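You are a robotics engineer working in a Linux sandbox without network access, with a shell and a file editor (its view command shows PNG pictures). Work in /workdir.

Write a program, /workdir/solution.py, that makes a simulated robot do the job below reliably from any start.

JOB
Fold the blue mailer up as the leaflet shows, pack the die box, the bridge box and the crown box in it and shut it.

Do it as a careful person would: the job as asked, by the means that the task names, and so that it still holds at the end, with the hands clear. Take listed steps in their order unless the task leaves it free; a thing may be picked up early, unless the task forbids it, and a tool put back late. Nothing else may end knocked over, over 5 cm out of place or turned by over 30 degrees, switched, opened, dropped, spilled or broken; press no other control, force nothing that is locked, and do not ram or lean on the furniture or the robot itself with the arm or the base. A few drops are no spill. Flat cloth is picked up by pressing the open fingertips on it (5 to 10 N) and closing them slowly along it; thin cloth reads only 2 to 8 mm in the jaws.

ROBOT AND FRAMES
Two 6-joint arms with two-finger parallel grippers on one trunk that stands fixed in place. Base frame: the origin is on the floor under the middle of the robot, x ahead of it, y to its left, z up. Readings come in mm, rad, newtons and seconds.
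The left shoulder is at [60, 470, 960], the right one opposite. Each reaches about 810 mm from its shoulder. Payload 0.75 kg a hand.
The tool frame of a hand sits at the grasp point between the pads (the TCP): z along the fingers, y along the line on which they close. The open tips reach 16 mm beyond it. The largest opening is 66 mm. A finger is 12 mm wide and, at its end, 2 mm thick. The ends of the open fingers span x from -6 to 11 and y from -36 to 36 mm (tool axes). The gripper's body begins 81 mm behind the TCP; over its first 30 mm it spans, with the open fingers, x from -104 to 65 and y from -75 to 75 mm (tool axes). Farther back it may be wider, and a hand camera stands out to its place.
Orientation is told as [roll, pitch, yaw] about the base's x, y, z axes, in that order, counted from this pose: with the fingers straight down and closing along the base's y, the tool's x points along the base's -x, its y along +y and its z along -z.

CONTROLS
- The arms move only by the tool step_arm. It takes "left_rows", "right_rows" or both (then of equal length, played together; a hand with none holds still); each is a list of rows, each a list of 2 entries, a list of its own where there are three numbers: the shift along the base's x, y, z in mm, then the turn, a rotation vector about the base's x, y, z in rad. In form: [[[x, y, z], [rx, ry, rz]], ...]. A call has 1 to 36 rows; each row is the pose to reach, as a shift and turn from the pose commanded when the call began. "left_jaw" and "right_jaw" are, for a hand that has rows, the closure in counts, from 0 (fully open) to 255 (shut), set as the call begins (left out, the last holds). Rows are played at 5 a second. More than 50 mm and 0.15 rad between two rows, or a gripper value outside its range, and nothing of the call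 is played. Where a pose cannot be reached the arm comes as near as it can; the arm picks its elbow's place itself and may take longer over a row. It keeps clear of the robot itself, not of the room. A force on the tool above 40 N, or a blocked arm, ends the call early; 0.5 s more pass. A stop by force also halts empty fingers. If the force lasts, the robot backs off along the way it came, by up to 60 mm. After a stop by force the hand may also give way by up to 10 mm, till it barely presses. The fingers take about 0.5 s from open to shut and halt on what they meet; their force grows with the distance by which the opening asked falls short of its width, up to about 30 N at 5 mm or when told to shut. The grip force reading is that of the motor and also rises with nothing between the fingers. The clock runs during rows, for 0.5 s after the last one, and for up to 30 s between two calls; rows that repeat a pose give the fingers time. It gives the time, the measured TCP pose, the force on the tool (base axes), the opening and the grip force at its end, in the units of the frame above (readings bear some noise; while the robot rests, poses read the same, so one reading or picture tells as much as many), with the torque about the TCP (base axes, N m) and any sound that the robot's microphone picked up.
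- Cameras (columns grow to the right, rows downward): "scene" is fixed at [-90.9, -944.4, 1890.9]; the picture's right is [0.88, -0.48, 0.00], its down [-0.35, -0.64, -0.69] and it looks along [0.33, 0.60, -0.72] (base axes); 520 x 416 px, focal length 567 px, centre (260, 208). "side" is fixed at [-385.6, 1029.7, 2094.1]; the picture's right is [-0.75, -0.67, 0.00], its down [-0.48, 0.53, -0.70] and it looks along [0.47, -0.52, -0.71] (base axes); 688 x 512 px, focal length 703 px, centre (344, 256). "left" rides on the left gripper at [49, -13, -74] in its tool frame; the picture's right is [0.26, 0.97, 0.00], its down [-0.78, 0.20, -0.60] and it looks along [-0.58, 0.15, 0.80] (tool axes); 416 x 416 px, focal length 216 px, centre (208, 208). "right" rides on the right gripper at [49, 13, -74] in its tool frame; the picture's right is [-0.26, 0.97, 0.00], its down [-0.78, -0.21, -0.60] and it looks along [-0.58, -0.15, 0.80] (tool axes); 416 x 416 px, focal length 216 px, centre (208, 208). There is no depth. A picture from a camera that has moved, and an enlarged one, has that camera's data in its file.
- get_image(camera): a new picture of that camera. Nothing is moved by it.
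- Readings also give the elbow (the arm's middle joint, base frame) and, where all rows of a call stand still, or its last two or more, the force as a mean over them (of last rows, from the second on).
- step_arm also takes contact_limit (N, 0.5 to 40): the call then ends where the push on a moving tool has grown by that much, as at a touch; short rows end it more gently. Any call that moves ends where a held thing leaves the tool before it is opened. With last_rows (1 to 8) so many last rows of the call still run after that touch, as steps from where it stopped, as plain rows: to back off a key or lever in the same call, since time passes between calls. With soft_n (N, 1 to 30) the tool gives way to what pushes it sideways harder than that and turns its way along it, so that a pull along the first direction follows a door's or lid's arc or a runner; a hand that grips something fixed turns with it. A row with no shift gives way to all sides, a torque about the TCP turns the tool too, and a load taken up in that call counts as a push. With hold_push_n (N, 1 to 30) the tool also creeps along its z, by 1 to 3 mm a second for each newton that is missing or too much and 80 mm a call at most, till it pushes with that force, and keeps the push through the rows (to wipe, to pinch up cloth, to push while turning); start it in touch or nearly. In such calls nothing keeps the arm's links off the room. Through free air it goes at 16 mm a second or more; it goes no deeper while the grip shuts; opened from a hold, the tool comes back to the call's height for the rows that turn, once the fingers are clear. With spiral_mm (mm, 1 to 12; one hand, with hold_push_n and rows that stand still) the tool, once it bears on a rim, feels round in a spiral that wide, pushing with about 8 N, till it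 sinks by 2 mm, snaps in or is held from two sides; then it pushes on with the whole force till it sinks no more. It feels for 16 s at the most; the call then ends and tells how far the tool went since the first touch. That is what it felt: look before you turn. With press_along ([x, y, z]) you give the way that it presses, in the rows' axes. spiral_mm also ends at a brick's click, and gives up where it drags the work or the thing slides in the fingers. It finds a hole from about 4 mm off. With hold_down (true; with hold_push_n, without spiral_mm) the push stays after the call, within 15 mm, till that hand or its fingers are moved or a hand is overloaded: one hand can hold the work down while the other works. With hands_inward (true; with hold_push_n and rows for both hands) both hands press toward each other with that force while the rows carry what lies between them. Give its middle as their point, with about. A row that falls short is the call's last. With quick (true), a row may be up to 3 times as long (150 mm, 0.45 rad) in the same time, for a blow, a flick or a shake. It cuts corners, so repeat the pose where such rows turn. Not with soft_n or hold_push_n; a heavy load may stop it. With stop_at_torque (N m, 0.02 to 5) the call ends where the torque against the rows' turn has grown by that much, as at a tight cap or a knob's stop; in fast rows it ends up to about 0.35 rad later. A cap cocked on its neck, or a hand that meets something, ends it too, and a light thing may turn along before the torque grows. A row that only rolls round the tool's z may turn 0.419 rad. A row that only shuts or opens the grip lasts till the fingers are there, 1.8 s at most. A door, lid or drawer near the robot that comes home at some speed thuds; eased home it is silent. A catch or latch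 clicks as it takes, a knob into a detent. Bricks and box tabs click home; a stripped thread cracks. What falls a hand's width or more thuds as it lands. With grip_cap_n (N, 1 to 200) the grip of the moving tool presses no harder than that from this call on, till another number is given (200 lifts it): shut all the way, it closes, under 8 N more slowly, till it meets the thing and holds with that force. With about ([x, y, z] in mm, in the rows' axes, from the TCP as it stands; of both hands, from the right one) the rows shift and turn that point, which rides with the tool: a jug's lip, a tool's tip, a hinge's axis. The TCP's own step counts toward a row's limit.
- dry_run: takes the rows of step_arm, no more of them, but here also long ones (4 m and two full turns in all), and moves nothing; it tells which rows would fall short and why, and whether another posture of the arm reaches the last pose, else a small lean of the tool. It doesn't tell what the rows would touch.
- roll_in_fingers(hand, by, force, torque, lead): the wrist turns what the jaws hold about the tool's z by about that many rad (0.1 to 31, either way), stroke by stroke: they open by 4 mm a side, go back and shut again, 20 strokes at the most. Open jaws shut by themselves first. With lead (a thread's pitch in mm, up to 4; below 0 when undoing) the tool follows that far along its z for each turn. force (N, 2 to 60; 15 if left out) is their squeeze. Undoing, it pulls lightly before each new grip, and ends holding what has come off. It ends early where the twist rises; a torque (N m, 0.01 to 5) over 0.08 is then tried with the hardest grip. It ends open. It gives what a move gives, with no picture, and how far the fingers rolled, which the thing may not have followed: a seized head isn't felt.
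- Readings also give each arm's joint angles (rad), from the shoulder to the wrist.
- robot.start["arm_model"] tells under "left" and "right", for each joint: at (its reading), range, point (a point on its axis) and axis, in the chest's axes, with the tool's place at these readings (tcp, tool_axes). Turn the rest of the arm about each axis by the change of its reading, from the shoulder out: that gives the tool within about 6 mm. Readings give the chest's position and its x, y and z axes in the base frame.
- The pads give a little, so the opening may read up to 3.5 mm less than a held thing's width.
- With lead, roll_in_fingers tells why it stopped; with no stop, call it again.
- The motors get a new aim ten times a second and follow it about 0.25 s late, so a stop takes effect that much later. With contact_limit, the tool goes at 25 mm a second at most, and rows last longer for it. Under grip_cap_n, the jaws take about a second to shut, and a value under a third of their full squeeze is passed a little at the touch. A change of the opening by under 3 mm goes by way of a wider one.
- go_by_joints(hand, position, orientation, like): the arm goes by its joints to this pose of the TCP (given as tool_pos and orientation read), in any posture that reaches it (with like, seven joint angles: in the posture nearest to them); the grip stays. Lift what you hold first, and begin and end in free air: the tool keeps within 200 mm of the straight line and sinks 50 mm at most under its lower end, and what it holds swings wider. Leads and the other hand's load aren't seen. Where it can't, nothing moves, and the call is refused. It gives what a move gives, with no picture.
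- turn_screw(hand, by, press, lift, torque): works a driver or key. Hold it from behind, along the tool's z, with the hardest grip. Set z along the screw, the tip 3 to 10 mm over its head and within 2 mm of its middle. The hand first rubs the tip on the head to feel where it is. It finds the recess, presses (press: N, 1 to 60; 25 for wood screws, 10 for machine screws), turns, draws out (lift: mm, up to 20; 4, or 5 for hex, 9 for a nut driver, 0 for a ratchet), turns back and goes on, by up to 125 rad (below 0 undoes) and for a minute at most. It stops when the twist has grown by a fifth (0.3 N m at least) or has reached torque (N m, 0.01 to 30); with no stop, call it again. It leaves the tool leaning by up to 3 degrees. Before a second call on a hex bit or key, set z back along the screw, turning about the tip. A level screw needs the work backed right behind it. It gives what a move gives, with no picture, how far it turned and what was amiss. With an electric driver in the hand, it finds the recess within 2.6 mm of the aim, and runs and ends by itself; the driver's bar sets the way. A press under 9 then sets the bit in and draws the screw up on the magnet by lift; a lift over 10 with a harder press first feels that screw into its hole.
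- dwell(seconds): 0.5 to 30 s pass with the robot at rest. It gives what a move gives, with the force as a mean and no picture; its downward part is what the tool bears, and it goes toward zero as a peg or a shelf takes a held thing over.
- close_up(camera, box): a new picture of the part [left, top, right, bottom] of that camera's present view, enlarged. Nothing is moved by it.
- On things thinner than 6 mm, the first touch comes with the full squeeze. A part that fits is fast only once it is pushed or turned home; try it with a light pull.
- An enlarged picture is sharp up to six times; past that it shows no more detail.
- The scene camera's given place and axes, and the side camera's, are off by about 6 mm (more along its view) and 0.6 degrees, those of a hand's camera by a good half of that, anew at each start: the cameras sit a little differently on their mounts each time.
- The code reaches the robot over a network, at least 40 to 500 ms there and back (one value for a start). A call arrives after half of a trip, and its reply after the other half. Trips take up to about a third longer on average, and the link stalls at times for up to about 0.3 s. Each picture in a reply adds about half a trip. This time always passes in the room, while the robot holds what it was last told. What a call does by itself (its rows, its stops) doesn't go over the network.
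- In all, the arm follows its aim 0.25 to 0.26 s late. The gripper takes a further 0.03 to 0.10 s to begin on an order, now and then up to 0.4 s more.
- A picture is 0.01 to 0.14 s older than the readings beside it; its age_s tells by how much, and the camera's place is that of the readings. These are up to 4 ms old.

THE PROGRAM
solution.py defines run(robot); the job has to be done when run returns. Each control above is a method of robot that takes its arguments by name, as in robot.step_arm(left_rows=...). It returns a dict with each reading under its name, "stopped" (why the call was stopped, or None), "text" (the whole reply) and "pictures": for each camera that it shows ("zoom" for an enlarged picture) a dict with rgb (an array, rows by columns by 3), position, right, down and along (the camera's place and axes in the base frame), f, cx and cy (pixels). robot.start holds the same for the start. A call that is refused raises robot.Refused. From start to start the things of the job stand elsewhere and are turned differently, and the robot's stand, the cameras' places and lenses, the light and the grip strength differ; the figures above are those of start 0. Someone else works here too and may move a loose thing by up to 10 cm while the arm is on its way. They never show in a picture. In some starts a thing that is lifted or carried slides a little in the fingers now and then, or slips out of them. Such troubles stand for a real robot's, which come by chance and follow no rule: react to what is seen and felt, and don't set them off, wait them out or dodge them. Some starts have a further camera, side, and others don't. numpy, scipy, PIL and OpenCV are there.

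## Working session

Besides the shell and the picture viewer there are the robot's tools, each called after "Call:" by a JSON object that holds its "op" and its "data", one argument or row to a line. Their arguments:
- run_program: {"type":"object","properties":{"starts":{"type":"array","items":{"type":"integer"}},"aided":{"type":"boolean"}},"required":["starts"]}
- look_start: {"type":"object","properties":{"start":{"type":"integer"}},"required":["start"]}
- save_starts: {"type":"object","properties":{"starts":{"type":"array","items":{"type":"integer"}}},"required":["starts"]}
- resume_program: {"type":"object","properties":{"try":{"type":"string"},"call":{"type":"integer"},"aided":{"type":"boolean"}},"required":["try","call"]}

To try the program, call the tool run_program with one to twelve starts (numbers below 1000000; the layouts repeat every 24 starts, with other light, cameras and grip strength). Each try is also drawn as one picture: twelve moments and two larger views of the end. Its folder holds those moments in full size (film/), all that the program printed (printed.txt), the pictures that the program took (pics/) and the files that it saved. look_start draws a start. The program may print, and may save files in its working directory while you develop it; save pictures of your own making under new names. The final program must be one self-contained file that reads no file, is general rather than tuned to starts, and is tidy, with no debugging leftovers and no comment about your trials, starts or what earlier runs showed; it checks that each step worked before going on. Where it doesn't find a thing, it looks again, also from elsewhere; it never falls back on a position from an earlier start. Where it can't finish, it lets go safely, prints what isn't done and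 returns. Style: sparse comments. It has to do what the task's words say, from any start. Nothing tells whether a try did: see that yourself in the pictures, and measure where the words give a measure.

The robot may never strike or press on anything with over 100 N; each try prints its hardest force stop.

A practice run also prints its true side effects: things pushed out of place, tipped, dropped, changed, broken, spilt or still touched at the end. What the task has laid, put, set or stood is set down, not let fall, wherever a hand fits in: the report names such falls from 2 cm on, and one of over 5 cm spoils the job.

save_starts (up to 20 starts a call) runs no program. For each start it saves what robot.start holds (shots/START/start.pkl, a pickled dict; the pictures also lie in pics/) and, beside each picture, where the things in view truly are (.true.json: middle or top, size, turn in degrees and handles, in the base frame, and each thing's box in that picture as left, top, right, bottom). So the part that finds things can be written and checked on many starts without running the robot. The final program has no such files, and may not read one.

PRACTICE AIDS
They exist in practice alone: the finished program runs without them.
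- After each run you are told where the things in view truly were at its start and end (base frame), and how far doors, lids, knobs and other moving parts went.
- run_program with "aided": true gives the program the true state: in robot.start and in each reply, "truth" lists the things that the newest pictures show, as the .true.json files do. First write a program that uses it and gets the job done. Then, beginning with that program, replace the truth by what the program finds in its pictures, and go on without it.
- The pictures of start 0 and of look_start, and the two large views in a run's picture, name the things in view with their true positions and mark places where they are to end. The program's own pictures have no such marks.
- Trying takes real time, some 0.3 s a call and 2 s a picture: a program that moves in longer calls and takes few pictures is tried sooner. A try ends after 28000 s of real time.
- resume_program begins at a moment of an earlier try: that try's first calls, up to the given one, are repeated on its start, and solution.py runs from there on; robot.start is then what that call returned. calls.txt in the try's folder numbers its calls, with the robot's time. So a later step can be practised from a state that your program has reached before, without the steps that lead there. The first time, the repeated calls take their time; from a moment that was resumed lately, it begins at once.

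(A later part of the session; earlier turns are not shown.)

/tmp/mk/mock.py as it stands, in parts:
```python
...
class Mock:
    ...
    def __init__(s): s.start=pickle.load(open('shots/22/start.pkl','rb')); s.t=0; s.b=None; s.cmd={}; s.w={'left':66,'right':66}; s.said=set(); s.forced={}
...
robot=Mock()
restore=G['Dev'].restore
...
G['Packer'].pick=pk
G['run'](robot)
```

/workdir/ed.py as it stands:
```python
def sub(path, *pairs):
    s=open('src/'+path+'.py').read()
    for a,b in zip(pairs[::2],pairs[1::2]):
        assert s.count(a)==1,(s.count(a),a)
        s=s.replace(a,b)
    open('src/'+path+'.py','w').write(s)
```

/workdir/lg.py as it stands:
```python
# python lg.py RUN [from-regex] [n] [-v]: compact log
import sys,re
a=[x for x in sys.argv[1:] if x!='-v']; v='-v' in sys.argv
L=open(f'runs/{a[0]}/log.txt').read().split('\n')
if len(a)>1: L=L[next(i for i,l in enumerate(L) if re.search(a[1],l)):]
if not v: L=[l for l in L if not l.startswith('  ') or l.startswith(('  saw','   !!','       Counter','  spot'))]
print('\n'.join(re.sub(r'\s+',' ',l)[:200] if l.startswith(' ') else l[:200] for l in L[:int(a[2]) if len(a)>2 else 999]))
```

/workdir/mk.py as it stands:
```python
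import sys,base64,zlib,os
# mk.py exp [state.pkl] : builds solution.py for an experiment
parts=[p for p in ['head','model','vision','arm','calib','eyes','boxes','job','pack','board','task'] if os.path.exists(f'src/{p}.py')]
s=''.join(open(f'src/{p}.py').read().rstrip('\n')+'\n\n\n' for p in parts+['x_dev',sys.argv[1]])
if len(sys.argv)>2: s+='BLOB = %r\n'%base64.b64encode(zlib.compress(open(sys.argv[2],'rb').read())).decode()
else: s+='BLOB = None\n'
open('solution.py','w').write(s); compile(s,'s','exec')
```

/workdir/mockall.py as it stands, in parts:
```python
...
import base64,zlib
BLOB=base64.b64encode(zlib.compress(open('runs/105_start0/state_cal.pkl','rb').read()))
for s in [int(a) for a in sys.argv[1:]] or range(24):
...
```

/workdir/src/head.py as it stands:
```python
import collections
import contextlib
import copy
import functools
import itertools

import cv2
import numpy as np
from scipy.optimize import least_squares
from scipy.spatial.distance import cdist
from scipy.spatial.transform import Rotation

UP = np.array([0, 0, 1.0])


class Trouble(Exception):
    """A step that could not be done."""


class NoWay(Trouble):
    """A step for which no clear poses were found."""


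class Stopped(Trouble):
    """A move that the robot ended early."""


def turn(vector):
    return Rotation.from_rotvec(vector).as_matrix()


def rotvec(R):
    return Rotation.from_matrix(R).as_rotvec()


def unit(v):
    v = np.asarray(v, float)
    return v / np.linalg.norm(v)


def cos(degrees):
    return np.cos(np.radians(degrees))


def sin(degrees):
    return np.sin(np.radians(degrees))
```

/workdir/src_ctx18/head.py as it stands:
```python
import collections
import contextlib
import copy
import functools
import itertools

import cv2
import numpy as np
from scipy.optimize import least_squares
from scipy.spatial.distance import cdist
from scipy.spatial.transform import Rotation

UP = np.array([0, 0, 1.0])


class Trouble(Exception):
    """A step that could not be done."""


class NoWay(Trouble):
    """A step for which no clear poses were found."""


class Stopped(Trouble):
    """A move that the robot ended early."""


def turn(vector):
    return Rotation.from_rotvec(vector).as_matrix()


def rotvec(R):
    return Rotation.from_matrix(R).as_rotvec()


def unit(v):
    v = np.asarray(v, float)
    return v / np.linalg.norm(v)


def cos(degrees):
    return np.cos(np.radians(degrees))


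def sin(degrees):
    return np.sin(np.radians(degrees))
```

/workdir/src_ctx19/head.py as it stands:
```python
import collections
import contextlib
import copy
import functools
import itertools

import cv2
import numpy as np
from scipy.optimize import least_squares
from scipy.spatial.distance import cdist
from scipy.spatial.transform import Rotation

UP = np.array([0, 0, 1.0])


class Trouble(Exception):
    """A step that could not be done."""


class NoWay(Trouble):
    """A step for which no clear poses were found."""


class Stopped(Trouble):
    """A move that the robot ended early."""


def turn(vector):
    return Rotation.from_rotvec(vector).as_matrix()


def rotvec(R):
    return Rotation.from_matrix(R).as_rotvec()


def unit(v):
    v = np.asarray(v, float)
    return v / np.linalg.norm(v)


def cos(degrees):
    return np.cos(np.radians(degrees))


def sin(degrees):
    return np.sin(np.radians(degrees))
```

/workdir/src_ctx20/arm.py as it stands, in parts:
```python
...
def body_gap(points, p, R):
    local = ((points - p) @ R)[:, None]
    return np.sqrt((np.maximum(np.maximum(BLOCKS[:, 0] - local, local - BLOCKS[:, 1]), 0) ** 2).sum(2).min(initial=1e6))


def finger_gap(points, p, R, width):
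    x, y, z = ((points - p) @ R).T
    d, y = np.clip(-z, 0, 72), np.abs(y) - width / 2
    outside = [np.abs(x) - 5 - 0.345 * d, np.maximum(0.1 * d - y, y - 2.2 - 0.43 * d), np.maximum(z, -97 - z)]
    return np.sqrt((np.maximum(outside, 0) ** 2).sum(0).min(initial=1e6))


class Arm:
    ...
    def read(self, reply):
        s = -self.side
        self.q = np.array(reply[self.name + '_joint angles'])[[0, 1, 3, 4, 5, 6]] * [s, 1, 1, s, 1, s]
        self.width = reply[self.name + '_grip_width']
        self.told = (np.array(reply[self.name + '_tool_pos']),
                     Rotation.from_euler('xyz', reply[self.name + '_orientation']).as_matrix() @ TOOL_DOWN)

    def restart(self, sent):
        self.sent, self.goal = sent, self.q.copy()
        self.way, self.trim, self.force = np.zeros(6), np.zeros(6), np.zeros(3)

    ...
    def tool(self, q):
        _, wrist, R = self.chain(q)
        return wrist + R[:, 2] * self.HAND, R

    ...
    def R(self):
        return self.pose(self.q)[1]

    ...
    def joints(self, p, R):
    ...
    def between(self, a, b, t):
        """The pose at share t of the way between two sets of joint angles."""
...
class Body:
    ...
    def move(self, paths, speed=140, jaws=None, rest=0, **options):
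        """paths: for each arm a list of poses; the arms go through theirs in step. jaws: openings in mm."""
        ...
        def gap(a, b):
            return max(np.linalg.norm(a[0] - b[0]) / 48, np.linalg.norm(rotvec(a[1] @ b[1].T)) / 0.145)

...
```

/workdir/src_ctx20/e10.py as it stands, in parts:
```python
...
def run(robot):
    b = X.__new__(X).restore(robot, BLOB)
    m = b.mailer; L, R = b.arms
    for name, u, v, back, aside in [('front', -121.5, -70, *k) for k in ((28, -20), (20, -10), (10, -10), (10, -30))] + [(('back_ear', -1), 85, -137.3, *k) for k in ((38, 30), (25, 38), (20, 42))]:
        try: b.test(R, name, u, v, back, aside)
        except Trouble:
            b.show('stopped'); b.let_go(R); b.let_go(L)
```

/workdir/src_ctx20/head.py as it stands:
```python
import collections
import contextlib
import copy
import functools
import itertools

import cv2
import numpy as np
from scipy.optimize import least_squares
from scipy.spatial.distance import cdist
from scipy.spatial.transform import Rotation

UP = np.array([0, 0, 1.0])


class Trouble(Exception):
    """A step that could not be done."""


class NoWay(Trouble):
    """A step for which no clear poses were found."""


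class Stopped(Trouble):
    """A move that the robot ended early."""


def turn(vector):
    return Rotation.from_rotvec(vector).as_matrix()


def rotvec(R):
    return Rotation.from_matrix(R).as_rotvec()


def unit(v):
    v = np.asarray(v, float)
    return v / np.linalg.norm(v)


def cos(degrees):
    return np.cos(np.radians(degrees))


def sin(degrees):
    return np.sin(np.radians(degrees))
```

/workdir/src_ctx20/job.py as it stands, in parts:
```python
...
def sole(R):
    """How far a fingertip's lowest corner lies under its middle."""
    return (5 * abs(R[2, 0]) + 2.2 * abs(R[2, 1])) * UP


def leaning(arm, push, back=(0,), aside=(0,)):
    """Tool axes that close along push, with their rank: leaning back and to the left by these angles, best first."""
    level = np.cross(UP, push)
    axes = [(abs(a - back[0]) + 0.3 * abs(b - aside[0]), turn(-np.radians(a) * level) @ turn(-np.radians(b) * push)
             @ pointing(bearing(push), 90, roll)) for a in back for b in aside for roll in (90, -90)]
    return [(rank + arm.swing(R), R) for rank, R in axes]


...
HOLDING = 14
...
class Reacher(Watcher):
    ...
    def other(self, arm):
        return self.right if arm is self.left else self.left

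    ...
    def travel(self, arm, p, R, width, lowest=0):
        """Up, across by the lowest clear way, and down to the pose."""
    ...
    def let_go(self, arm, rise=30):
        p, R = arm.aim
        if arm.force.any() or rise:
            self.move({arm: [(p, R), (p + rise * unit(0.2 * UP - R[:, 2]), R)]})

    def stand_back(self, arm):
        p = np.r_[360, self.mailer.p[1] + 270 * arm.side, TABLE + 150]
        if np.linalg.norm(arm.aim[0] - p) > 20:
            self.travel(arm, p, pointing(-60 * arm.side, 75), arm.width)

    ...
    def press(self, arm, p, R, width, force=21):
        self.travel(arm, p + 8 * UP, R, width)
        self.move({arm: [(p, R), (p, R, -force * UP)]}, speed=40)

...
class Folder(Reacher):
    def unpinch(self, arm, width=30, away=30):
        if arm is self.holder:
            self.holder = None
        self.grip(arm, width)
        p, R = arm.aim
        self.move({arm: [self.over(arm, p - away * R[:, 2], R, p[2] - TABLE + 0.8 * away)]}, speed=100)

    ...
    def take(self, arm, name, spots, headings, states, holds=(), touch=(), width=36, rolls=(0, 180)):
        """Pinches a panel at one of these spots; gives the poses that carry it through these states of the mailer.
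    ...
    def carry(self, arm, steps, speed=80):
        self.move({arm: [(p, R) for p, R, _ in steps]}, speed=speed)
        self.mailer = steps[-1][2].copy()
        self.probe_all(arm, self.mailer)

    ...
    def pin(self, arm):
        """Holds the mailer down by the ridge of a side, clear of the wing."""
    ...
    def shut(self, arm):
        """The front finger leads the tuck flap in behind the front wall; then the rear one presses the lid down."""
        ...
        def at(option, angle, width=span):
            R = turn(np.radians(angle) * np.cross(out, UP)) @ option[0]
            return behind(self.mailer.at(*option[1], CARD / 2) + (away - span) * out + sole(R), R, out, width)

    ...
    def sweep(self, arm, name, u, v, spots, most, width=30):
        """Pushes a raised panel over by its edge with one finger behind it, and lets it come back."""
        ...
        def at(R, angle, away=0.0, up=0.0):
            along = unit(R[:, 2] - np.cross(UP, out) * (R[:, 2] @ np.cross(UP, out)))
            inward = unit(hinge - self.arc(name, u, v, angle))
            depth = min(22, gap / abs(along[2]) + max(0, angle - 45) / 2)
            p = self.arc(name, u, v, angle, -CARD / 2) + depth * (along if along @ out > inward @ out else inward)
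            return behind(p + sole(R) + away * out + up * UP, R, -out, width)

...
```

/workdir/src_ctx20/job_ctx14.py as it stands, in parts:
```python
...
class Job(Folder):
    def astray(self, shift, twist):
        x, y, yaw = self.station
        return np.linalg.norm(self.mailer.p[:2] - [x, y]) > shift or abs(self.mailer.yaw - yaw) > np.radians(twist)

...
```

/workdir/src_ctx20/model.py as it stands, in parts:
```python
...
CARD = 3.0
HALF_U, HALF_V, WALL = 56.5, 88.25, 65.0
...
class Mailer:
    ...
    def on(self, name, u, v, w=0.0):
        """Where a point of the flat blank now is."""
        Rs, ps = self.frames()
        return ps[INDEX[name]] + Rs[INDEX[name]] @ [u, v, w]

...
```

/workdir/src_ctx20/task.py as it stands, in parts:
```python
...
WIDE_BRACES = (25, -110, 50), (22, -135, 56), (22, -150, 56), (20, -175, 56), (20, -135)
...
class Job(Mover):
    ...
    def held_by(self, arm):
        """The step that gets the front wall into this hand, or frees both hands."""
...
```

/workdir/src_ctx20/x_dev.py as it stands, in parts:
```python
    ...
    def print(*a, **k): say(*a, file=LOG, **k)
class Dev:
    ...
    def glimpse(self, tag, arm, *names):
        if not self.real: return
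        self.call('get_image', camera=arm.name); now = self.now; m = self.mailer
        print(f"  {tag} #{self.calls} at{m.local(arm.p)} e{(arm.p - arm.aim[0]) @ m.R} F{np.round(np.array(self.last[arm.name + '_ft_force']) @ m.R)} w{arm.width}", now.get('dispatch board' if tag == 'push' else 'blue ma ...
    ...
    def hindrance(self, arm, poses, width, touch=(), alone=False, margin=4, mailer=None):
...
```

```bash
cd /workdir && python - <<'EOF'
from ed import sub
sub('job',
'''        """Poses with their openings, best first, in which the fingertips press on one of these spots of the flat card.

        A spot may name an opening: fingers wide apart keep the card from turning."""
        options = []
        for k, (u, v, *wide) in enumerate(spots):
            p, width = self.mailer.at(u, v, CARD / 2), wide[0] if wide else HOLDING
            if arm.force.any() and np.linalg.norm(p - arm.p) < 15:
                options.append((-9, (*arm.aim, arm.width)))
            for aside, dip, roll in itertools.product((-40, -20, 0, 20, 40), range(35, 91, 5), (0,) if wide else (0, -70, 70)):
''','''        """Poses, best first, in which the fingertips press on one of these spots of the flat card."""
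        options = []
        for k, (u, v) in enumerate(spots):
            p = self.mailer.at(u, v, CARD / 2)
            if arm.force.any() and np.linalg.norm(p - arm.p) < 15:
                options.append((-9, arm.aim))
            for aside, dip, roll in itertools.product((-40, -20, 0, 20, 40), range(35, 91, 5), (0, -70, 70)):
''',
'''                    options.append((rank, (p + sole(R) + abs(R[2, 1]) * width / 2 * UP, R, width)))
        return [(p, R, width) for _, (p, R, width) in sorted(options, key=lambda option: option[0])
                if not self.hindrance(arm, [(p, R)], width, alone=True)]
''','''                    options.append((rank, (p + sole(R) + abs(R[2, 1]) * HOLDING / 2 * UP, R)))
        return [pose for _, pose in sorted(options, key=lambda option: option[0])
                if not self.hindrance(arm, [pose], HOLDING, alone=True)]
''',
'''[(*other.aim, HOLDING)] if stays''','''[other.aim] if stays''',
'''min(body_gap(points, *stance[:2]), finger_gap(points, *stance))''','''min(body_gap(points, *stance), finger_gap(points, *stance, HOLDING))''',
'''gap((*other.aim, HOLDING), *clear[k])''','''gap(other.aim, *clear[k])''',
'''    def press(self, arm, p, R, width, force=21):
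        self.travel(arm, p + 8 * UP, R, width)
''','''    def press(self, arm, p, R, force=21):
        self.travel(arm, p + 8 * UP, R, HOLDING)
''',
'''R, HOLDING, 7)''','''R, 7)''')
EOF
grep -n "self.press(" src/{job,pack,board,task}.py; grep -n "def chosen" -A14 src/x_dev.py; cat src/e49.py; cat mock.py | head -70
```

```text
src/job.py:234:                            self.press(other, *stance)
src/job.py:482:        self.press(arm, m.at(-25, 0, height) + sole(R), R, 7)
69:    def chosen(self, arm, poses, stance, gap):
70-        m = self.mailer; f = lambda v: np.round(v @ m.R, 2).tolist()
71-        print(f"     {arm.name} z{f(poses[0][1][:, 2])}>{f(poses[-1][1][:, 2])} x{poses[0][1][:, 0] @ m.R} other at{m.local(stance[0])} z{f(stance[1][:, 2])} x{stance[1][:, 0] @ m.R} gap {gap:.0f}")
72-    def arrange(self, *a):
73-        self.whys = []; self.worker = a[0]
74-        try: return super().arrange(*a)
75-        except Trouble:
76-            print('      ', collections.Counter(self.whys)); raise
77-    probing = True
78-    def probe(self, tag, arm, name, width):
79-        if not self.probing: return
80-        self.call('get_image', camera=arm.name); R = arm.R; m = self.mailer
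81-        y = R[:, 1] * np.sign(R[:, 1] @ -self.outward(name)); now = getattr(self, 'now', {})
82-        print(f" {tag} tip{m.local(arm.p - width / 2 * y - sole(R))} e{(arm.p - arm.aim[0]) @ m.R} a={now.get(self.true_name(name), {}).get('now')} c{now.get('blue mailer', {}).get('centre')} w{arm.width}")
83-    def probe_all(self, arm, m):
class X(Dev, Job): pass
def run(robot):
    import traceback, time
    b = X(robot) if BLOB is None else X.__new__(X).restore(robot, BLOB)
    try:
        if BLOB is None: b.prepare()
        b.work(); say('DONE', b.calls, round(time.process_time()), {k: n for k, n in b.tries.items() if n > 1})
    except Exception as e:
        print(traceback.format_exc()); say('FAILED', b.calls, repr(e), {k: n for k, n in b.tries.items() if n > 1})
    b.finish()
# kinematic mock: python mock.py  -> runs solution.py with a perfect robot; reports limits, keep-outs, hand clearances
import numpy as np, pickle, sys, os, io, contextlib
src=open('solution.py').read(); G={'__name__':'sol'}; exec(compile(src,'solution.py','exec'),G)
from scipy.spatial.transform import Rotation
turn=G['turn']; TD=G['TOOL_DOWN']
def hand_points(w):
    P=[]
    for s in (1,-1):
        for z in (0,10,20,35,50,68):
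            for x in (-1,0,1):
                for y in (w/2+.1*z, w/2+2.2+.43*z): P.append((x*(5+.345*z),s*y,-z))
    for y in np.linspace(-78,78,7):
        for x in (-22,22):
            for z in (97,127): P.append((x,y,-z))
    for y in (-20,20):
        for z in (82,110): P.append((62,y,-z))
        for z in (116,161):
            for x in (-58,-108): P.append((x,y,-z))
    for z in (160,200,240):
        for x in (-30,30):
            for y in (-30,30): P.append((x,y,-z))
    return np.array(P,float)
class Mock:
    class Refused(Exception): pass
    def __init__(s): s.start=pickle.load(open('shots/22/start.pkl','rb')); s.t=0; s.b=None; s.cmd={}; s.w={'left':66,'right':66}; s.said=set(); s.forced={}
    def warn(s,k,m):
        key=(k,s.b.calls)
        if key not in s.said: s.said.add(key); print('   MOCK call',s.b.calls+1,m)
    def q(s,arm,pose):
        return arm.joints(pose[0]+pose[1]@G['TIP'],pose[1])+arm.offset
    def check(s):
        pts={}
        for a in s.b.arms:
            q=a.goal if a.force.any() or s.forced.get(a.name) else s.q(a,s.cmd.get(a.name,a.sent)); p,R=a.pose(q); pts[a]=P=p+hand_points(s.w[a.name])@R.T
            if (q<a.LOW-.04).any() or (q>a.HIGH+.04).any(): s.warn('lim'+a.name,f'{a.name} joint limit {q.round(2)}')
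            pr,Rr=a.tool(q); Pr=pr+(hand_points(66)+G['TIP'])@Rr.T
            if ((Pr[:,0]<205)&(Pr[:,2]<848)).any(): s.warn('plat'+a.name,f'{a.name} platform {p.round()}')
            n=len(hand_points(0))-(7*4+12+12)
            if P[n:,2].min()<742: s.warn('tab'+a.name,f'{a.name} body on table {P[n:,2].min():.0f}')
            m=s.b.mailer; Rs,ps=m.frames()
            for i,name in enumerate(G['NAMES']):
                l=(P[n:]-ps[i])@Rs[i]
                if ((abs(l[:,2])<5)&G['_inside'](i,l[:,:2],5)).any(): s.warn('hit'+a.name+str(name),f'{a.name} body near {name}')
        d=np.linalg.norm(pts[s.b.left][:,None]-pts[s.b.right],axis=2).min()
        if d<22: s.warn('hands',f'hands {d:.0f} apart')
    def reply(s):
        r={'stopped':None,'text':'','t':s.t}
        for a in s.b.arms:
            q=s.q(a,s.cmd.get(a.name,a.sent)) if s.raw.get(a.name) else a.goal; k=-a.side; p,R=a.tool(q)
            r.update({a.name+'_joint angles':np.insert(q*[k,1,1,k,1,k],2,0),a.name+'_grip_width':s.w[a.name],a.name+'_tool_pos':p,a.name+'_orientation':Rotation.from_matrix(R@TD).as_euler('xyz'),a.name+'_ft_force':np.zeros(3),a.name+'_ft_torque':np.zeros(3),a.name+'_grasp_force':0})
        return r
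    def step_arm(s,**k):
        s.raw={}; base={a.name:a.sent for a in s.b.arms}
        for n in s.w:
            if k.get('grip_cap_n',200)==14 and n+'_jaw' in k: s.w[n]=15+float(np.interp(k[n+'_jaw'],[0,40,80,160,200,240,255],[66,56,45,25,14,4,1.8]))
            elif k.get(n+'_jaw')==255 and getattr(s,'size',0) and s.w[n]>60: s.w[n]=s.size-1; s.size=0
            elif n+'_jaw' in k: s.w[n]=float(np.interp(k[n+"_jaw"],[0,40,80,160,200,240,255],[66,56,45,25,14,4,1.8]))
        for i in range(max(len(k.get(n+'_rows',[])) for n in s.w)):
            for n in s.w:
                if n+'_rows' in k: d,r=k[n+'_rows'][i]; s.cmd[n]=(base[n][0]+d,turn(r)@base[n][1])
            s.check(); s.t+=.2
        s.forced={a.name:a.force.any() for a in s.b.arms}; s.t+=.8; return s.reply()
    def go_by_joints(s,hand,position,orientation,like):
        s.cmd[hand]=(np.array(position),Rotation.from_euler('xyz',orientation).as_matrix()@TD); s.raw={hand:1}; s.t+=3; return s.reply()
    def get_image(s,camera): return {}
    def dwell(s,seconds): s.raw={}; s.t+=seconds; return s.reply()
robot=Mock()
restore=G['Dev'].restore
def r2(self,rb,blob):
    restore(self,rb,blob); robot.b=self; robot.w={a.name:a.width for a in self.arms}; return self
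```

```bash
cd /workdir && python mk.py e49 && cat > f2.py <<'EOF'
import sys, itertools
src_=open('mock.py').read().replace("G['run'](robot)\n","").replace("G['run'](robot)","")
exec(src_)
import base64,zlib
BLOB=base64.b64encode(zlib.compress(open('runs/105_start0/state_cal.pkl','rb').read()))
class Got(Exception): pass
def test(job):
    side,v,hold=job; out=[]
    for pose in ((411,150,8),(400,150,8),(422,160,3),(422,160,13),(402,140,2),(425,140,10)):
        robot.__init__(); b=G['X'].__new__(G['X']).restore(robot,BLOB); b.peek=lambda *a,**k:0; b.blocks={}
        for a in b.arms: a.offset=a.offset*0; a.restart(a.tool(a.q))
        m=b.mailer=G['Mailer'](*pose[:2],np.radians(pose[2])); m['back_ear',1]=88; m['inner',1]=32; m['front']=21
        def chosen(arm,poses,stance,gap):
            z=poses[0][1][:,2]@m.R; s=stance[1][:,2]@m.R
            weak=b.other(arm).joints(stance[0]-30*G['UP'],stance[1])[1]>1.2
            raise Got(f"b{np.degrees(np.arcsin(z[0])):3.0f} a{np.degrees(np.arcsin(z[1])):3.0f} d{-np.degrees(np.arcsin(s[2])):2.0f} g{gap:3.0f}{'w' if weak else ' '}")
        b.chosen=chosen
        with contextlib.redirect_stdout(io.StringIO()):
            try: b.sweep(getattr(b,side),'front',-121.5,v,[hold],149)
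            except Got as g: out.append(str(g))
            except G['Trouble']: out.append(' '*9+'-'+' '*9)
    return f'{side[0]} {v:4} {str(hold):12} '+' | '.join(out)
jobs=eval(sys.argv[1])
import multiprocessing as mp
with mp.Pool(int(os.cpu_count())) as p:
    for r in p.imap(test,jobs): print(r,flush=True)
EOF
nproc; time python f2.py "[('left',v,h) for v in (30,0,-30,-60) for h in ((45,-70),(0,-80),(80,-75),(105,-75),(100,-115),(40,-120))]+[('right',v,h) for v in (-40,-70) for h in ((45,0),(100,-20),(150,-50))]"
```

```text
2
l   30 (45, -70)             -          |          -          | b 15 a -0 d55 g 22w |          -          |          -          | b 10 a-10 d55 g 22 
l   30 (0, -80)              -          |          -          |          -          |          -          |          -          |          -         
l   30 (80, -75)    b 10 a 10 d45 g 22w |          -          | b 15 a -0 d45 g 37w |          -          |          -          | b 15 a -0 d45 g 22w
l   30 (105, -75)   b 10 a 10 d45 g 23w |          -          |          -          |          -          |          -          |          -         
l   30 (100, -115)  b 10 a 10 d45 g 43  |          -          | b 15 a -0 d50 g 40  | b 15 a  0 d45 g 32w |          -          | b 15 a -0 d50 g 36 
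l   30 (40, -120)   b 10 a 10 d40 g 41  |          -          | b 15 a -0 d65 g 40  | b 15 a  0 d45 g 37  |          -          | b 15 a -0 d60 g 40 
l    0 (45, -70)    b 10 a -0 d40 g 34w |          -          | b 15 a-10 d55 g 22w |          -          |          -          | b 12 a-38 d55 g 22 
l    0 (0, -80)              -          |          -          |          -          |          -          |          -          |          -         
l    0 (80, -75)    b 10 a -0 d45 g 24w |          -          | b 15 a -0 d45 g 36w |          -          |          -          | b 20 a 10 d45 g 22w
l    0 (105, -75)   b 10 a -0 d45 g 30w |          -          |          -          |          -          |          -          |          -         
l    0 (100, -115)  b 10 a -0 d45 g 47  |          -          | b 15 a -0 d45 g 56  | b 20 a 10 d45 g 28w |          -          | b 20 a 10 d50 g 46w
l    0 (40, -120)   b 10 a -0 d40 g 38  |          -          | b 15 a -0 d40 g 38  | b 20 a 10 d45 g 37w |          -          | b 20 a 10 d45 g 38 
l  -30 (45, -70)    b 10 a -0 d40 g 25w |          -          | b 12 a-38 d55 g 22w |          -          |          -          |          -         
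l  -30 (0, -80)              -          |          -          |          -          |          -          |          -          |          -         
l  -30 (80, -75)    b 15 a  0 d45 g 24w |          -          | b 12 a-38 d45 g 46w |          -          |          -          | b 20 a  0 d45 g 22w
l  -30 (105, -75)   b 10 a-10 d45 g 25w |          -          |          -          |          -          |          -          |          -         
l  -30 (100, -115)  b 15 a  0 d45 g 37  |          -          | b 15 a -0 d45 g 39  | b 20 a  0 d45 g 23w |          -          | b 20 a  0 d40 g 44 
l  -30 (40, -120)   b 10 a -0 d50 g 38  |          -          | b 15 a-10 d60 g 37  | b 20 a  0 d50 g 36w |          -          | b 20 a  0 d50 g 39 
l  -60 (45, -70)    b  9 a-20 d40 g 26w |          -          |          -          |          -          |          -          |          -         
l  -60 (0, -80)              -          |          -          |          -          |          -          |          -          |          -         
l  -60 (80, -75)    b  9 a-20 d45 g 24w |          -          | b 12 a-38 d45 g 37w |          -          |          -          | b 23 a-20 d45 g 25w
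l  -60 (105, -75)            -          |          -          |          -          |          -          |          -          |          -         
l  -60 (100, -115)  b 15 a  0 d45 g 36  | b 10 a -0 d45 g 35  | b 15 a -0 d45 g 42  | b 19 a-20 d45 g 30w |          -          | b 25 a -0 d40 g 41 
l  -60 (40, -120)   b 10 a-10 d45 g 36  |          -          | b 15 a-10 d50 g 36  | b 25 a  0 d40 g 36w |          -          | b 25 a -0 d40 g 38 
r  -40 (45, 0)      b 17 a 30 d65 g 25  | b  9 a 20 d55 g 28  | b 17 a 30 d60 g 27  | b 16 a 38 d65 g 35  |          -          | b 25 a 10 d55 g 23 
r  -40 (100, -20)   b 17 a 30 d90 g 37  | b  9 a 20 d65 g 27  | b 17 a 30 d65 g 31  | b 23 a 20 d90 g 38  |          -          | b 25 a 10 d90 g 38 
r  -40 (150, -50)   b 17 a 30 d65 g 39  | b  9 a 20 d60 g 42  | b 17 a 30 d65 g 38  | b 23 a 20 d65 g 42  |          -          | b 25 a 10 d65 g 41 
r  -70 (45, 0)      b 13 a 30 d70 g 37  | b  9 a 30 d70 g 38  | b  8 a 38 d75 g 37  | b 23 a 20 d65 g 36  |          -          | b 23 a 20 d65 g 36 
r  -70 (100, -20)   b 15 a 10 d70 g 39  | b 14 a 20 d70 g 39  | b 19 a 20 d70 g 38  | b 25 a 10 d70 g 40  |          -          | b 25 a -0 d70 g 36 
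r  -70 (150, -50)   b 15 a 10 d55 g 38  | b 14 a 20 d65 g 39  | b 19 a 20 d70 g 40  | b 25 a 10 d65 g 39  |          -          | b 25 a -0 d65 g 39 
real	0m37.764s
user	1m13.272s
sys	0m0.272s
```

```bash
cd /workdir && python lg.py 117_start39 'shut the lid' 62 -v | cut -c1-190; echo; python lg.py 117_start36 'shut the lid' 22 -v | cut -c1-190
```

```text
shut the lid
 pinned #646 at[ 1.5 -88. 67.4] e[ 1.5 -4.5 0.6] F[ 3. 5. 25.] w0.2 [358.0, 124.0, 745.0] -0.9 83.7
 left z[-0.0, -0.28, -0.96]>[-0.05, -0.28, -0.96] x[-0. 1. -0.3] other at[ 0. -83.5 66.9] z[-0.0, 0.62, -0.79] x[-1. 0. 0.] gap 27
 in #649 at[ 88.2 13. 208.1] e[ 0.9 3. -2. ] F[11. -8. 1.] w66.1 [358.0, 124.0, 745.0] 1.1 44.5 83.7
 in #651 at[ 70.2 13.3 197.2] e[3.4 3.3 0.5] F[10. -8. 1.] w66.0 [358.0, 124.0, 745.0] 9.7 53.9 83.8
 in #653 at[ 35.6 13.1 179.2] e[3.6 3.1 1.4] F[ 8. -7. 3.] w66.0 [356.0, 122.0, 742.0] 22.9 65.0 83.8
 in #655 at[ 13.4 11.5 161.8] e[3. 1.5 2.4] F[ 6. -7. 2.] w66.1 [356.0, 122.0, 742.0] 35.4 69.8 83.8
 settled #657 at[ 10.3 10.6 159.6] e[-0.2 0.6 0.2] F[1. 2. 5.] w66.1 [356.0, 122.0, 742.0] 37.2 69.0 83.8
 in #659 at[ -7.9 8.8 136.6] e[-3.9 -1.2 -0.3] F[1. 0. 6.] w66.1 [356.0, 121.0, 742.0] 50.2 72.3 83.9
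 settled #663 at[ -4.8 8.4 138.8] e[-0.7 -1.6 1.9] F[-4. 2. -2.] w66.1 [357.0, 121.0, 742.0] 48.2 73.7 83.8
 in #665 at[ -8.6 7.8 114.9] e[ 1.4 -2.2 2.4] F[-2. -1. 7.] w66.1 [357.0, 121.0, 741.0] 57.9 94.7 None
 settled #667 at[-10.1 8.9 111.1] e[-0.2 -1.1 -1.5] F[-3. -0. 5.] w66.1 [357.0, 121.0, 741.0] 59.7 94.7 None
 in #669 at[-7.9 9.5 97.1] e[ 1.4 -0.5 -0.7] F[-2. -1. 7.] w66.1 [357.0, 121.0, 741.0] 66.8 111.1 None
 settled #670 at[-7.9 9.5 97.1] e[ 1.4 -0.5 -0.7] F[-2. -1. 7.] w66.1 [357.0, 121.0, 741.0] 66.8 111.1 None
 in #672 at[-7. 13.4 86.1] e[ 7.2 3.4 -0.6] F[ 4. -8. -1.] w66.1 [357.0, 121.0, 741.0] 64.4 116.2 None
 in #674 at[-9.6 13.9 78.5] e[9.6 3.9 0.3] F[ 0. -2. 6.] w66.1 [357.0, 121.0, 741.0] 67.3 115.6 None
 in #676 at[-11.9 12.5 79.2] e[5.1 2.5 9.5] F[-12. 16. 21.] w66.2 [359.0, 121.0, 741.0] 83.7 102.5 None
 free #678 at[-66.4 10.7 217.5] e[ 0.6 0.7 -2.1] F[ 2. 1. -6.] w66.1 [359.0, 121.0, 742.0] 47.0 66.9
 guesses [914, 1054, 1065]
 saw z40 #684 t1178 [363.3 122.7] 6.6 e[ 1.3 -0.3 0.5] 0.6 0.49 li=47 tu=44(68)
shut the lid
 pinned #690 at[ -7.6 -112.8 22.4] e[ -7.6 -29.3 -44.4] F[1. 1. 2.] w0.2 [362.0, 123.0, 741.0] 46.6 83.8
 left z[-0.0, -0.28, -0.96]>[-0.05, -0.28, -0.96] x[-0. 1. -0.3] other at[ 0. -83.5 66.9] z[-0.0, 0.62, -0.79] x[-1. -0. 0.] gap 27
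 in #693 at[-17.5 13.2 151.2] e[ 4.6 3.2 -0. ] F[ 1. -1. 4.] w66.1 [362.0, 123.0, 741.0] 46.6 67.0 None
 settled #696 at[-21.7 9.7 149.8] e[ 0.3 -0.3 -1.4] F[ 1. 0. -6.] w66.1 [362.0, 123.0, 741.0] 46.6 67.0 None
 in #698 at[-23.3 9.7 126.5] e[ 1.7 -0.3 0. ] F[ 1. -0. 5.] w66.1 [362.0, 123.0, 741.0] 49.6 75.4 None
 settled #699 at[-23.3 9.7 126.5] e[ 1.7 -0.3 0. ] F[ 1. -0. 5.] w66.1 [362.0, 123.0, 741.0] 49.7 75.4 None
 in #701 at[-7.8 9.4 99. ] e[ 3.9 -0.6 0.9] F[-0. 0. 5.] w66.1 [380.0, 125.0, 741.0] 67.3 75.3 None
 settled #704 at[-11.6 11.2 97.7] e[ 0.2 1.2 -0.4] F[ 5. -8. -3.] w66.1 [378.0, 125.0, 741.0] 68.9 70.4 None
 in #706 at[-11.7 12.5 88.1] e[4.9 2.5 1.2] F[ 5. -9. -2.] w66.1 [381.0, 126.0, 741.0] 74.6 74.5 None
 in #708 at[-13.5 12.7 82.4] e[8.2 2.7 3.9] F[ 1. -2. 9.] w66.1 [385.0, 126.0, 741.0] 76.1 74.3 None
 in #710 at[-15.6 11.9 72.3] e[1.4 1.9 2.6] F[-8. 9. 10.] w65.6 [386.0, 125.0, 741.0] 94.5 7.6 None
 free #712 at[-66. 11.1 217.2] e[ 1. 1.1 -2.4] F[ 1. 1. -5.] w65.9 [382.0, 125.0, 741.0] 54.2 35.3
 guesses [668, 733, 768]
 saw z41 #718 t1230 [373.3 123.5] 4.6 e[-9.7 -1.5 0.5] -0.4 0.19 li=47(57) tu=65(40)
 guesses [1011, 989, 840]
 saw z42 #718 t1230 [384.6 126. ] 5.5 e[1.6 1. 0.5] 0.5 0.60 li=56 tu=40
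shut the lid
 pinned #725 at[ 0.3 -90.2 66.3] e[ 0.3 -6.7 -0.5] F[-2. -0. 27.] w0.2 [383.0, 125.0, 746.0] 54.1 83.8
 left z[0.0, -0.14, -0.99]>[-0.05, -0.14, -0.99] x[-0. -1. 0.1] other at[ -0. -83.5 66.9] z[0.0, 0.62, -0.79] x[-1. -0. -0.] gap 44
 in #728 at[-20.4 13.8 140. ] e[ 7.5 3.8 -0. ] F[ 2. -0. 4.] w65.9 [384.0, 125.0, 746.0] 57.4 45.2 83.8
 settled #732 at[-29.1 10. 139.4] e[-1.2 -0. -0.6] F[ 0. 1. -6.] w65.9 [384.0, 124.0, 745.0] 56.6 44.6 83.8
 in #734 at[-27. 8.8 115.4] e[ 1.2 -1.2 2. ] F[ 1. -1. 4.] w65.9 [384.0, 124.0, 745.0] 68.3 50.4 None
 settled #736 at[-27.3 10.6 112. ] e[ 0.8 0.6 -1.3] F[ 2. -2. 4.] w65.9 [384.0, 124.0, 745.0] 69.5 50.3 None
 in #738 at[-15.9 12.5 87. ] e[-1.8 2.5 1.1] F[-4. 2. 10.] w65.9 [392.0, 121.0, 741.0] 82.3 61.8 None
 in #740 at[-16.5 11.5 89.8] e[ 2.6 1.5 12.3] F[-7. 3. 18.] w65.9 [394.0, 120.0, 741.0] 84.1 57.0 None
 in #742 at[-16.3 11.2 72.3] e[0.7 1.2 3.4] F[-7. 9. 9.] w65.7 [394.0, 120.0, 741.0] 93.9 12.9 None
 free #744 at[-67.5 10.7 217.8] e[-0.5 0.7 -1.1] F[ 1. 0. -6.] w66.2 [394.0, 120.0, 741.0] 56.1 34.9
 guesses [1156, 1010, 1108]
 saw z43 #751 t1294 [395.1 126. ] -0.3 e[1.1 1. 0.5] 0.7 0.52 tu=42(37)
shut the lid
 pinned #755 at[ -1.4 -89.5 64.1] e[-1.4 -6. -2.7] F[-1. -1. 25.] w0.2 [394.0, 125.0, 743.0] 56.0 83.8
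 left z[0.0, -0.14, -0.99]>[-0.05, -0.14, -0.99] x[-0. -1. 0.1] other at[ -0. -83.5 66.9] z[0.0, 0.62, -0.79] x[-1. -0. -0.] gap 43
 in #758 at[-25.9 12. 134.3] e[6.1 2. 0.7] F[ 1. -3. 4.] w66.2 [394.0, 125.0, 743.0] 59.6 41.7 None
 settled #761 at[-30.7 11. 132.1] e[ 1.3 1. -1.4] F[ 4. -4. -3.] w66.2 [394.0, 125.0, 743.0] 59.7 41.7 None
 in #763 at[-27.2 10.3 110. ] e[4.1 0.3 0.2] F[2. 0. 4.] w66.2 [394.0, 125.0, 743.0] 70.3 49.7 None
 settled #766 at[-30.9 11.1 109.5] e[ 0.4 1.1 -0.3] F[ 3. -3. -5.] w66.2 [394.0, 125.0, 743.0] 69.8 48.3 None
 in #768 at[-20. 10.8 86.1] e[-4.6 0.8 -0. ] F[-6. 1. 11.] w66.2 [399.0, 124.0, 741.0] 81.0 64.8 None
 in #770 at[-19. 10.9 88.8] e[ 1.4 0.9 11.1] F[-7. 3. 15.] w66.2 [402.0, 122.0, 741.0] 83.0 60.4 None
 in #772 at[-17.6 9.4 71.7] e[-0.5 -0.6 2.8] F[-10. 8. 10.] w65.6 [403.0, 122.0, 741.0] 94.4 10.7 None
 free #774 at[-66.4 9.7 218.6] e[ 0.6 -0.3 -0.3] F[ 0. 2. -5.] w66.1 [403.0, 122.0, 741.0] 57.4 33.8
 guesses [1190, 1150, 1226]

shut the lid
 pinned #720 at[ 0.3 -87.6 69.6] e[ 0.3 -4.1 2.8] F[-5. -2. 28.] w0.0 [356.0, 123.0, 744.0] -1.0 83.6
 left z[0.0, -0.28, -0.96]>[-0.05, -0.28, -0.96] x[-0. 1. -0.3] other at[ -0. -83.5 66.9] z[0.0, 0.62, -0.79] x[-1. 0. -0.] gap 27
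 in #723 at[ 87.3 11.1 207.7] e[ 1.1 1.1 -2. ] F[ 12. -10. 0.] w65.8 [356.0, 123.0, 744.0] 1.6 44.5 83.7
 in #725 at[ 69.7 11.9 196.7] e[3.6 1.9 0.3] F[10. -8. 2.] w65.8 [356.0, 123.0, 744.0] 8.6 55.7 83.7
 in #727 at[ 36.7 13.2 178.9] e[4.5 3.2 1.2] F[10. -7. 1.] w65.7 [355.0, 122.0, 743.0] 22.4 67.1 83.8
 in #729 at[ 13.6 11.7 160.4] e[2.9 1.7 1. ] F[ 7. -6. 2.] w65.9 [355.0, 122.0, 743.0] 35.3 70.4 83.8
 settled #733 at[ 9.6 8.6 160.5] e[-1.1 -1.4 1.1] F[-1. 2. -5.] w66.0 [355.0, 122.0, 743.0] 36.3 65.6 83.8
 in #735 at[ -5.8 7.6 139.3] e[-2. -2.4 2.4] F[1. 0. 5.] w66.1 [355.0, 122.0, 742.0] 47.3 70.4 83.8
 settled #738 at[ -5.8 9.4 135.8] e[-2. -0.6 -1.1] F[ 4. -8. 1.] w66.1 [355.0, 122.0, 742.0] 47.6 72.6 83.8
 in #740 at[ -9.7 9.5 113.5] e[ 0. -0.5 1. ] F[-1. -2. 7.] w66.1 [355.0, 122.0, 741.0] 56.3 87.5 None
 settled #741 at[ -9.7 9.5 113.5] e[ 0. -0.5 1. ] F[-1. -2. 7.] w66.1 [355.0, 122.0, 741.0] 56.3 87.5 None
 in #743 at[-7.8 10.2 98. ] e[1.1 0.2 0.2] F[-1. -2. 6.] w66.1 [355.0, 122.0, 741.0] 63.3 101.8 None
 settled #744 at[-7.8 10.2 98. ] e[1.1 0.2 0.2] F[-1. -2. 6.] w66.1 [355.0, 122.0, 741.0] 63.3 102.0 None
 in #746 at[-10.3 10.3 87.4] e[3.6 0.3 0.8] F[ 3. -8. -1.] w66.1 [356.0, 122.0, 741.0] 71.9 104.8 None
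 in #748 at[-14. 10.3 79. ] e[5. 0.3 0.9] F[-1. -2. 6.] w66.1 [356.0, 122.0, 741.0] 79.0 102.6 None
 in #750 at[-16.7 12.9 67.5] e[ 0.4 2.9 -2.2] F[-8. 8. 6.] w65.8 [356.0, 122.0, 741.0] 98.6 80.0 None
 free #752 at[-67.3 9.8 218.1] e[-0.3 -0.2 -1.6] F[ 1. 1. -7.] w66.0 [356.0, 122.0, 742.0] 98.6 80.1
 guesses [1417, 1190, 1012]
 saw z43 #758 t1113 [360.8 126.2] 7.2 e[4.8 2.2 0.5] 0.2 0.62 li=97 tu=80
press the lid home
 press #762 at[-25.7 0.4 63.8] e[-0.7 0.4 -2.1] F[ 3. -2. 8.] w14.8 [356.0, 124.0, 741.0] 98.6 80.0 83.8 None
```

```bash
cd /workdir && python - <<'EOF'
from ed import sub
sub('job',
'''    def fold_tuck(self, arm):
        """Folds the tuck flap no further than it has to go: its spring is what keeps the lid shut."""
        s, states = arm.side, self.between({}, {'lid': -4, 'tuck': 95}, 6)
        steps = self.take(arm, 'tuck', [(258, 58 * s)], [-s * k for k in (90, 100, 80, 110, 70)], states, width=40)
        self.carry(arm, steps)
        self.glimpse('tuck', arm, 'tuck', 'lid', 'back')
        self.carry(arm, steps[:2:-1])
        self.unpinch(arm, 24, 40)
        return {'tuck': 47, 'lid': 0}
''','''    def bend_by_tuck(self, arm, lid, tuck):
        """Pinches the tuck flap from the side, takes it and the lid to these angles, and follows them half of the way back."""
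        s, states = arm.side, self.between({}, {'lid': lid, 'tuck': tuck}, 6)
        steps = self.take(arm, 'tuck', [(258, 58 * s)], [-s * k for k in (90, 100, 80, 110, 70)], states, width=40)
        self.carry(arm, steps)
        self.glimpse('tuck', arm, 'tuck', 'lid', 'back')
        self.carry(arm, steps[:2:-1])
        self.unpinch(arm, 24, 40)

    def fold_tuck(self, arm):
        """Folds the tuck flap no further than it has to go: its spring is what keeps the lid shut."""
        self.bend_by_tuck(arm, -4, 95)
        return {'tuck': 47, 'lid': 0}

    def reopen(self, arm):
        """Stands a lid that has sprung open upright again."""
        self.bend_by_tuck(arm, -38, 30)
        return {'tuck': 45, 'lid': 6}
''',
'''            return [(p + 10 * UP, R), (p - UP, R)], [m, m]

        options = leaning(arm, -s * m.R[:, 1], (38''','''            return [(p + 10 * UP, R), (p - 2 * UP, R)], [m, m]

        options = leaning(arm, -s * m.R[:, 1], (38''',
'''        self.move({arm: [(*on, -4 * UP), (*on, -19 * UP)]}, speed=20)
        self.glimpse('pinned', arm, 'lid', 'back')
        self.holder = arm
''','''        self.move({arm: [on, on, (*on, -19 * UP - 3.5 * s * m.R[:, 1])]}, speed=20)
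        self.glimpse('pinned', arm, 'lid', 'back')
        if np.linalg.norm(arm.p - on[0]) > 8:
            raise Trouble('the finger slid off the ridge')
        self.holder = self.pinning = arm
''',
'''        self.pin(self.other(arm))
        m, back = self.mailer, self.mailer.R[:, 0]
''','''        m, back = self.mailer, self.mailer.R[:, 0]
''',
'''m.at(-50, 10, WALL + 5)''','''m.at(-58, 10, WALL + 5)''',
'''(0, 22, 38, 55), (0, 3, 2, 0))''','''(0, 22, 38, 55), (-1, 2.5, 2, 0))''',
'''            if jammed := np.linalg.norm(arm.p - pose[0]) > 13:
''','''            if jammed := np.linalg.norm((arm.p - pose[0]) * [1, 1, 2]) > 16:
''',
'''        self.let_go(self.holder)
        self.stand_back(self.holder)
        self.holder = None
        self.guesses = [{'lid': level - 1, 'tuck': 81}, {'lid': 48, 'tuck': 58}, {'lid': 25, 'tuck': 65}]
        return self.guesses[0]
''','''        self.holder = None
        sprung = [{'lid': start + share * max(0, lid - start - 10), 'tuck': 55} for share in (0.56, 0.25)]
        self.guesses = [{'lid': level - 1, 'tuck': 81}] * (not jammed) + sprung + [{'lid': level - 1, 'tuck': 81}] * jammed
        return self.guesses[0]
''',
'''    def sweep(self, arm, name, u, v, spots, most, width=30):
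        """Pushes a raised panel over by its edge with one finger behind it, and lets it come back."""
''','''    def sweep(self, arm, name, u, v, spots, most, force=0.0, width=30):
        """Pushes a raised panel over by its edge with one finger behind it, and lets it come back."""
''',
'''[at(R, a) for a in np.r_[np.arange(start + 8, most, 12), most, most]]''',
'''[(*at(R, a), -force * cos(a - 90) * out) for a in np.r_[np.arange(start + 8, most, 12), most, most]]''',
'''        return {name: 0.53 * most - 8}
''','''        self.guesses = [{name: angle} for angle in (0.53 * most - 8, 40, 14)]
        return self.guesses[0]
''')
EOF
grep -n "def cos" -A2 src/head.py; grep -n "pinning\|self.pin(" src/*.py | grep -v "^src/e\|ctx"
```

```text
41:def cos(degrees):
42-    return np.cos(np.radians(degrees))
43-
src/job.py:443:        self.holder = self.pinning = arm
```

```bash
cd /workdir && python - <<'EOF'
from ed import sub
sub('job',
'''        self.holder = self.pinning = arm
''','''        self.holder = arm

    def unpin(self):
        arm, self.holder = self.holder, None
        self.let_go(arm)
        self.stand_back(arm)
''',
'''        self.bend_by_tuck(arm, -38, 30)
''','''        self.pin(self.other(arm))
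        self.bend_by_tuck(arm, -38, 30)
        self.unpin()
''',
'''        m, back = self.mailer, self.mailer.R[:, 0]
''','''        self.pin(self.other(arm))
        m, back = self.mailer, self.mailer.R[:, 0]
''',
'''        self.holder = None
        sprung = [{'lid': start + share * max(0, lid - start - 10), 'tuck': 55} for share in (0.56, 0.25)]
        self.guesses = [{'lid': level - 1, 'tuck': 81}] * (not jammed) + sprung + [{'lid': level - 1, 'tuck': 81}] * jammed
''','''        self.unpin()
        self.guesses = [{'lid': start + share * max(0, lid - start - 10), 'tuck': 58} for share in (0.56, 0.25)]
        self.guesses.insert(2 * jammed, {'lid': level - 1, 'tuck': 81})
''')
sub('task',
'''WIDE_BRACES = (25, -110, 50), (22, -135, 56), (22, -150, 56), (20, -175, 56), (20, -135)
''','',
"""'front', -121.5, 30, WIDE_BRACES, 149""","""'front', -121.5, -60, [(40, -120), (40, -140), (100, -115)], 149, 2.2""",
'''        if m['tuck'] < 30 and m['lid'] < 20:
''','''        if m['lid'] > 22:
            return self.held_by(None) or ('open the lid again', self.reopen, self.left)
        if m['tuck'] < 30:
''',
''' < 82 and m['lid'] < 20:''',''' < 82:''',
'''self.astray(25, 10) and m['lid'] < 20 and''','''self.astray(25, 10) and''')
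EOF
sed -n 70,120p mock.py; sed -n 1,68p src/x_dev.py
```

```text
    restore(self,rb,blob); robot.b=self; robot.w={a.name:a.width for a in self.arms}; return self
G['Dev'].restore=r2
def peek(self,tag,*a,expect=None,**k):
    for n,v in (expect or {}).items(): self.mailer[n]=v
    print('  peek',tag,'t',round(robot.t))
G['Dev'].probing=False; G['Dev'].peek=peek; G['Dev'].store=lambda *a:None; G['Dev'].snap=lambda *a,**k:None
def look(self,arm,moved=None,*a,**k):
    self.mailer=self.mailer.folded(moved or {}); self.guesses=[]
    if arm: self.ease_off(self.other(arm)); self.overlook(arm)
    print('  look t',round(robot.t)); return self.mailer
G['Dev'].look=look
def notice(self,name,views,near,radius):
    if name not in self.blocks: self.blocks[name]=G['Block'](name,self.mailer.at(*G['SEATS'][name],1.5),self.mailer.yaw+np.pi/2)
    return self.blocks[name]
G['Dev'].notice=notice; G['Dev'].follow_board=lambda *a:None; G['Dev'].hand_view=G['Dev'].fixed_view=lambda *a:None
pick=G['Packer'].pick
def pk(self,arm,name):
    robot.size=self.blocks[name].size[0]
    try: return pick(self,arm,name)
    finally: robot.size=0
G['Packer'].pick=pk
G['run'](robot)
import pickle
from PIL import Image
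np.set_printoptions(precision=1, suppress=True, linewidth=200)
say = print
if __name__ != 'sol':
    LOG = open('log.txt', 'w', buffering=1)
    def print(*a, **k): say(*a, file=LOG, **k)
class Dev:
    n = 0
    calls = 0
    def call(self, control, **a):
        r = super().call(control, **a)
        self.calls += 1
        if 'truth' in r:
            self.now = {t['name']: t for t in r['truth']}
            self.T = {**(self.T if control in ('get_image', 'close_up') else {}), **self.now} if control in ('get_image', 'close_up') else {}
        if 't' in r: self.t = r['t']
        if 'left_tool_pos' in r: self.last = r
        if r.get('stopped') or 'click' in r.get('text', '') or 'thud' in r.get('text', '') or 'sound' in r:
            print('   !!', self.calls, (r.get('stopped') or '')[:75], r.get('stopped') and [np.round(r[a + '_ft_force']) for a in ('left', 'right')], [l for l in r['text'].split('\n') if 'click' in l or 'thud' in l][:2])
        if any('out of reach' in k or 'short' in k for k in r): print('   !! SHORT', self.calls + 0, {k: v for k, v in r.items() if 'reach' in k or 'short' in k}, [(a.p - a.aim[0]) for a in self.arms], r['text'][:300].replace('\n', '|'))
        return r
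    whys = []; T = {}; now = {}
    @property
    def real(self): return type(self.robot).__name__ != 'Mock'
    def glimpse(self, tag, arm, *names):
        if not self.real: return
        self.call('get_image', camera=arm.name); now = self.now; m = self.mailer
        print(f"  {tag} #{self.calls} at{m.local(arm.p)} e{(arm.p - arm.aim[0]) @ m.R} F{np.round(np.array(self.last[arm.name + '_ft_force']) @ m.R)} w{arm.width}", now.get('dispatch board' if tag == 'push' else 'blue mailer', {}).get('centre'), now.get('dispatch board', {}).get('yaw') if tag == 'push' else '', *[now.get(self.true_name(n), {}).get('now') for n in names])
    def saw(self, m, views):
        T = self.T; t = T.get('blue mailer'); ab = lambda n: n[:2] if isinstance(n, str) else 'rl'[n[1] > 0] + ''.join(w[0] for w in n[0].split('_'))
        out = []
        for n in NAMES[1:]:
            k = T.get(self.true_name(n), {}).get('now')
            if abs(m[n] - self.said.get(n, 0)) > 4 or k is not None and abs(k - m[n]) > 3.5:
                out.append(f"{ab(n)}={m[n]:.0f}" + (f"({k:.0f})" if k is not None and abs(k - m[n]) > 2 else '?' if k is None and T else ''))
                self.said = {**self.said, n: m[n]}
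        print(f"  saw z{self.n} #{self.calls} t{self.t:.0f} {m.p[:2]} {np.degrees(m.yaw):.1f}", f"e{(m.p - t['centre'])} {np.degrees(m.yaw) - t['yaw'] - 90:.1f}" if t else '', f"{share_found(views):.2f}", *out)
        pickle.dump(dict(tag='look', truth=T, before=self.mailer.__dict__, mailer=m.copy().__dict__, arms=[(a.q, a.offset, a.width) for a in self.arms],
                         views={k: {j: x for j, x in v.__dict__.items() if j not in ('blue', 'tint', 'dark', 'dim', 'votes')} for k, v in enumerate(views)}), open(f'v{self.n:02d}.pkl', 'wb'))
        ims = []
        for v in views:
            im = v.rgb.copy()
            for p in edges_in_view(m, v)[2][::2]: cv2.circle(im, np.round(p - .5).astype(int).tolist(), 1, (255, 255, 0), -1)
            ims.append(cv2.resize(im, (v.width * 416 // v.height, 416)))
        self.keep(np.hstack(ims), 'look')
    said = {}
    def look(self, *a, **k):
        m = super().look(*a, **k); self.store(str(self.calls), quiet=True); return m
    def hindrance(self, arm, poses, width, touch=(), alone=False, margin=4, mailer=None):
        why = super().hindrance(arm, poses, width, touch, alone, margin, mailer)
        if why == 'the card' and len(poses) == 1 and mailer:
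            out = []
            for n in NAMES:
                c = mailer.cloud([k for k in NAMES if k != n]); r = c[c[:, 2] > TABLE + 5]
                out.append((body_gap(c, *poses[0][:2]) - 2, 'body', str(n)))
                if n not in touch: out.append((finger_gap(r, *poses[0][:2], width), 'finger', str(n)))
            why = ' '.join(min(out)[1:])
        return why
    def why(self, why, poses):
        arm = self.worker
        if why == 'the joints':
            q = np.unwrap([arm.joints(*p[:2]) for p in poses], axis=0); lo, hi = q - arm.LOW, arm.HIGH - q
            k, j = np.unravel_index(np.minimum(lo, hi).argmin(), q.shape); why = f"q{j}{'-' if lo[k, j] < 0 else '+'}"
        elif not why:
            o = self.other(arm); why = f'gap{min(min(body_gap(h, *o.aim), finger_gap(h, *o.aim, 14)) for h in [hand_points(*p[:2], 20) for p in poses]) // 5 * 5:.0f}'
        self.whys = self.whys + [why]
        if __import__('os').environ.get('V'): print('       ', np.round(poses[0][1][:, 2] @ self.mailer.R, 2).tolist(), np.round(poses[0][1][:, 0] @ self.mailer.R, 1).tolist(), why)
```

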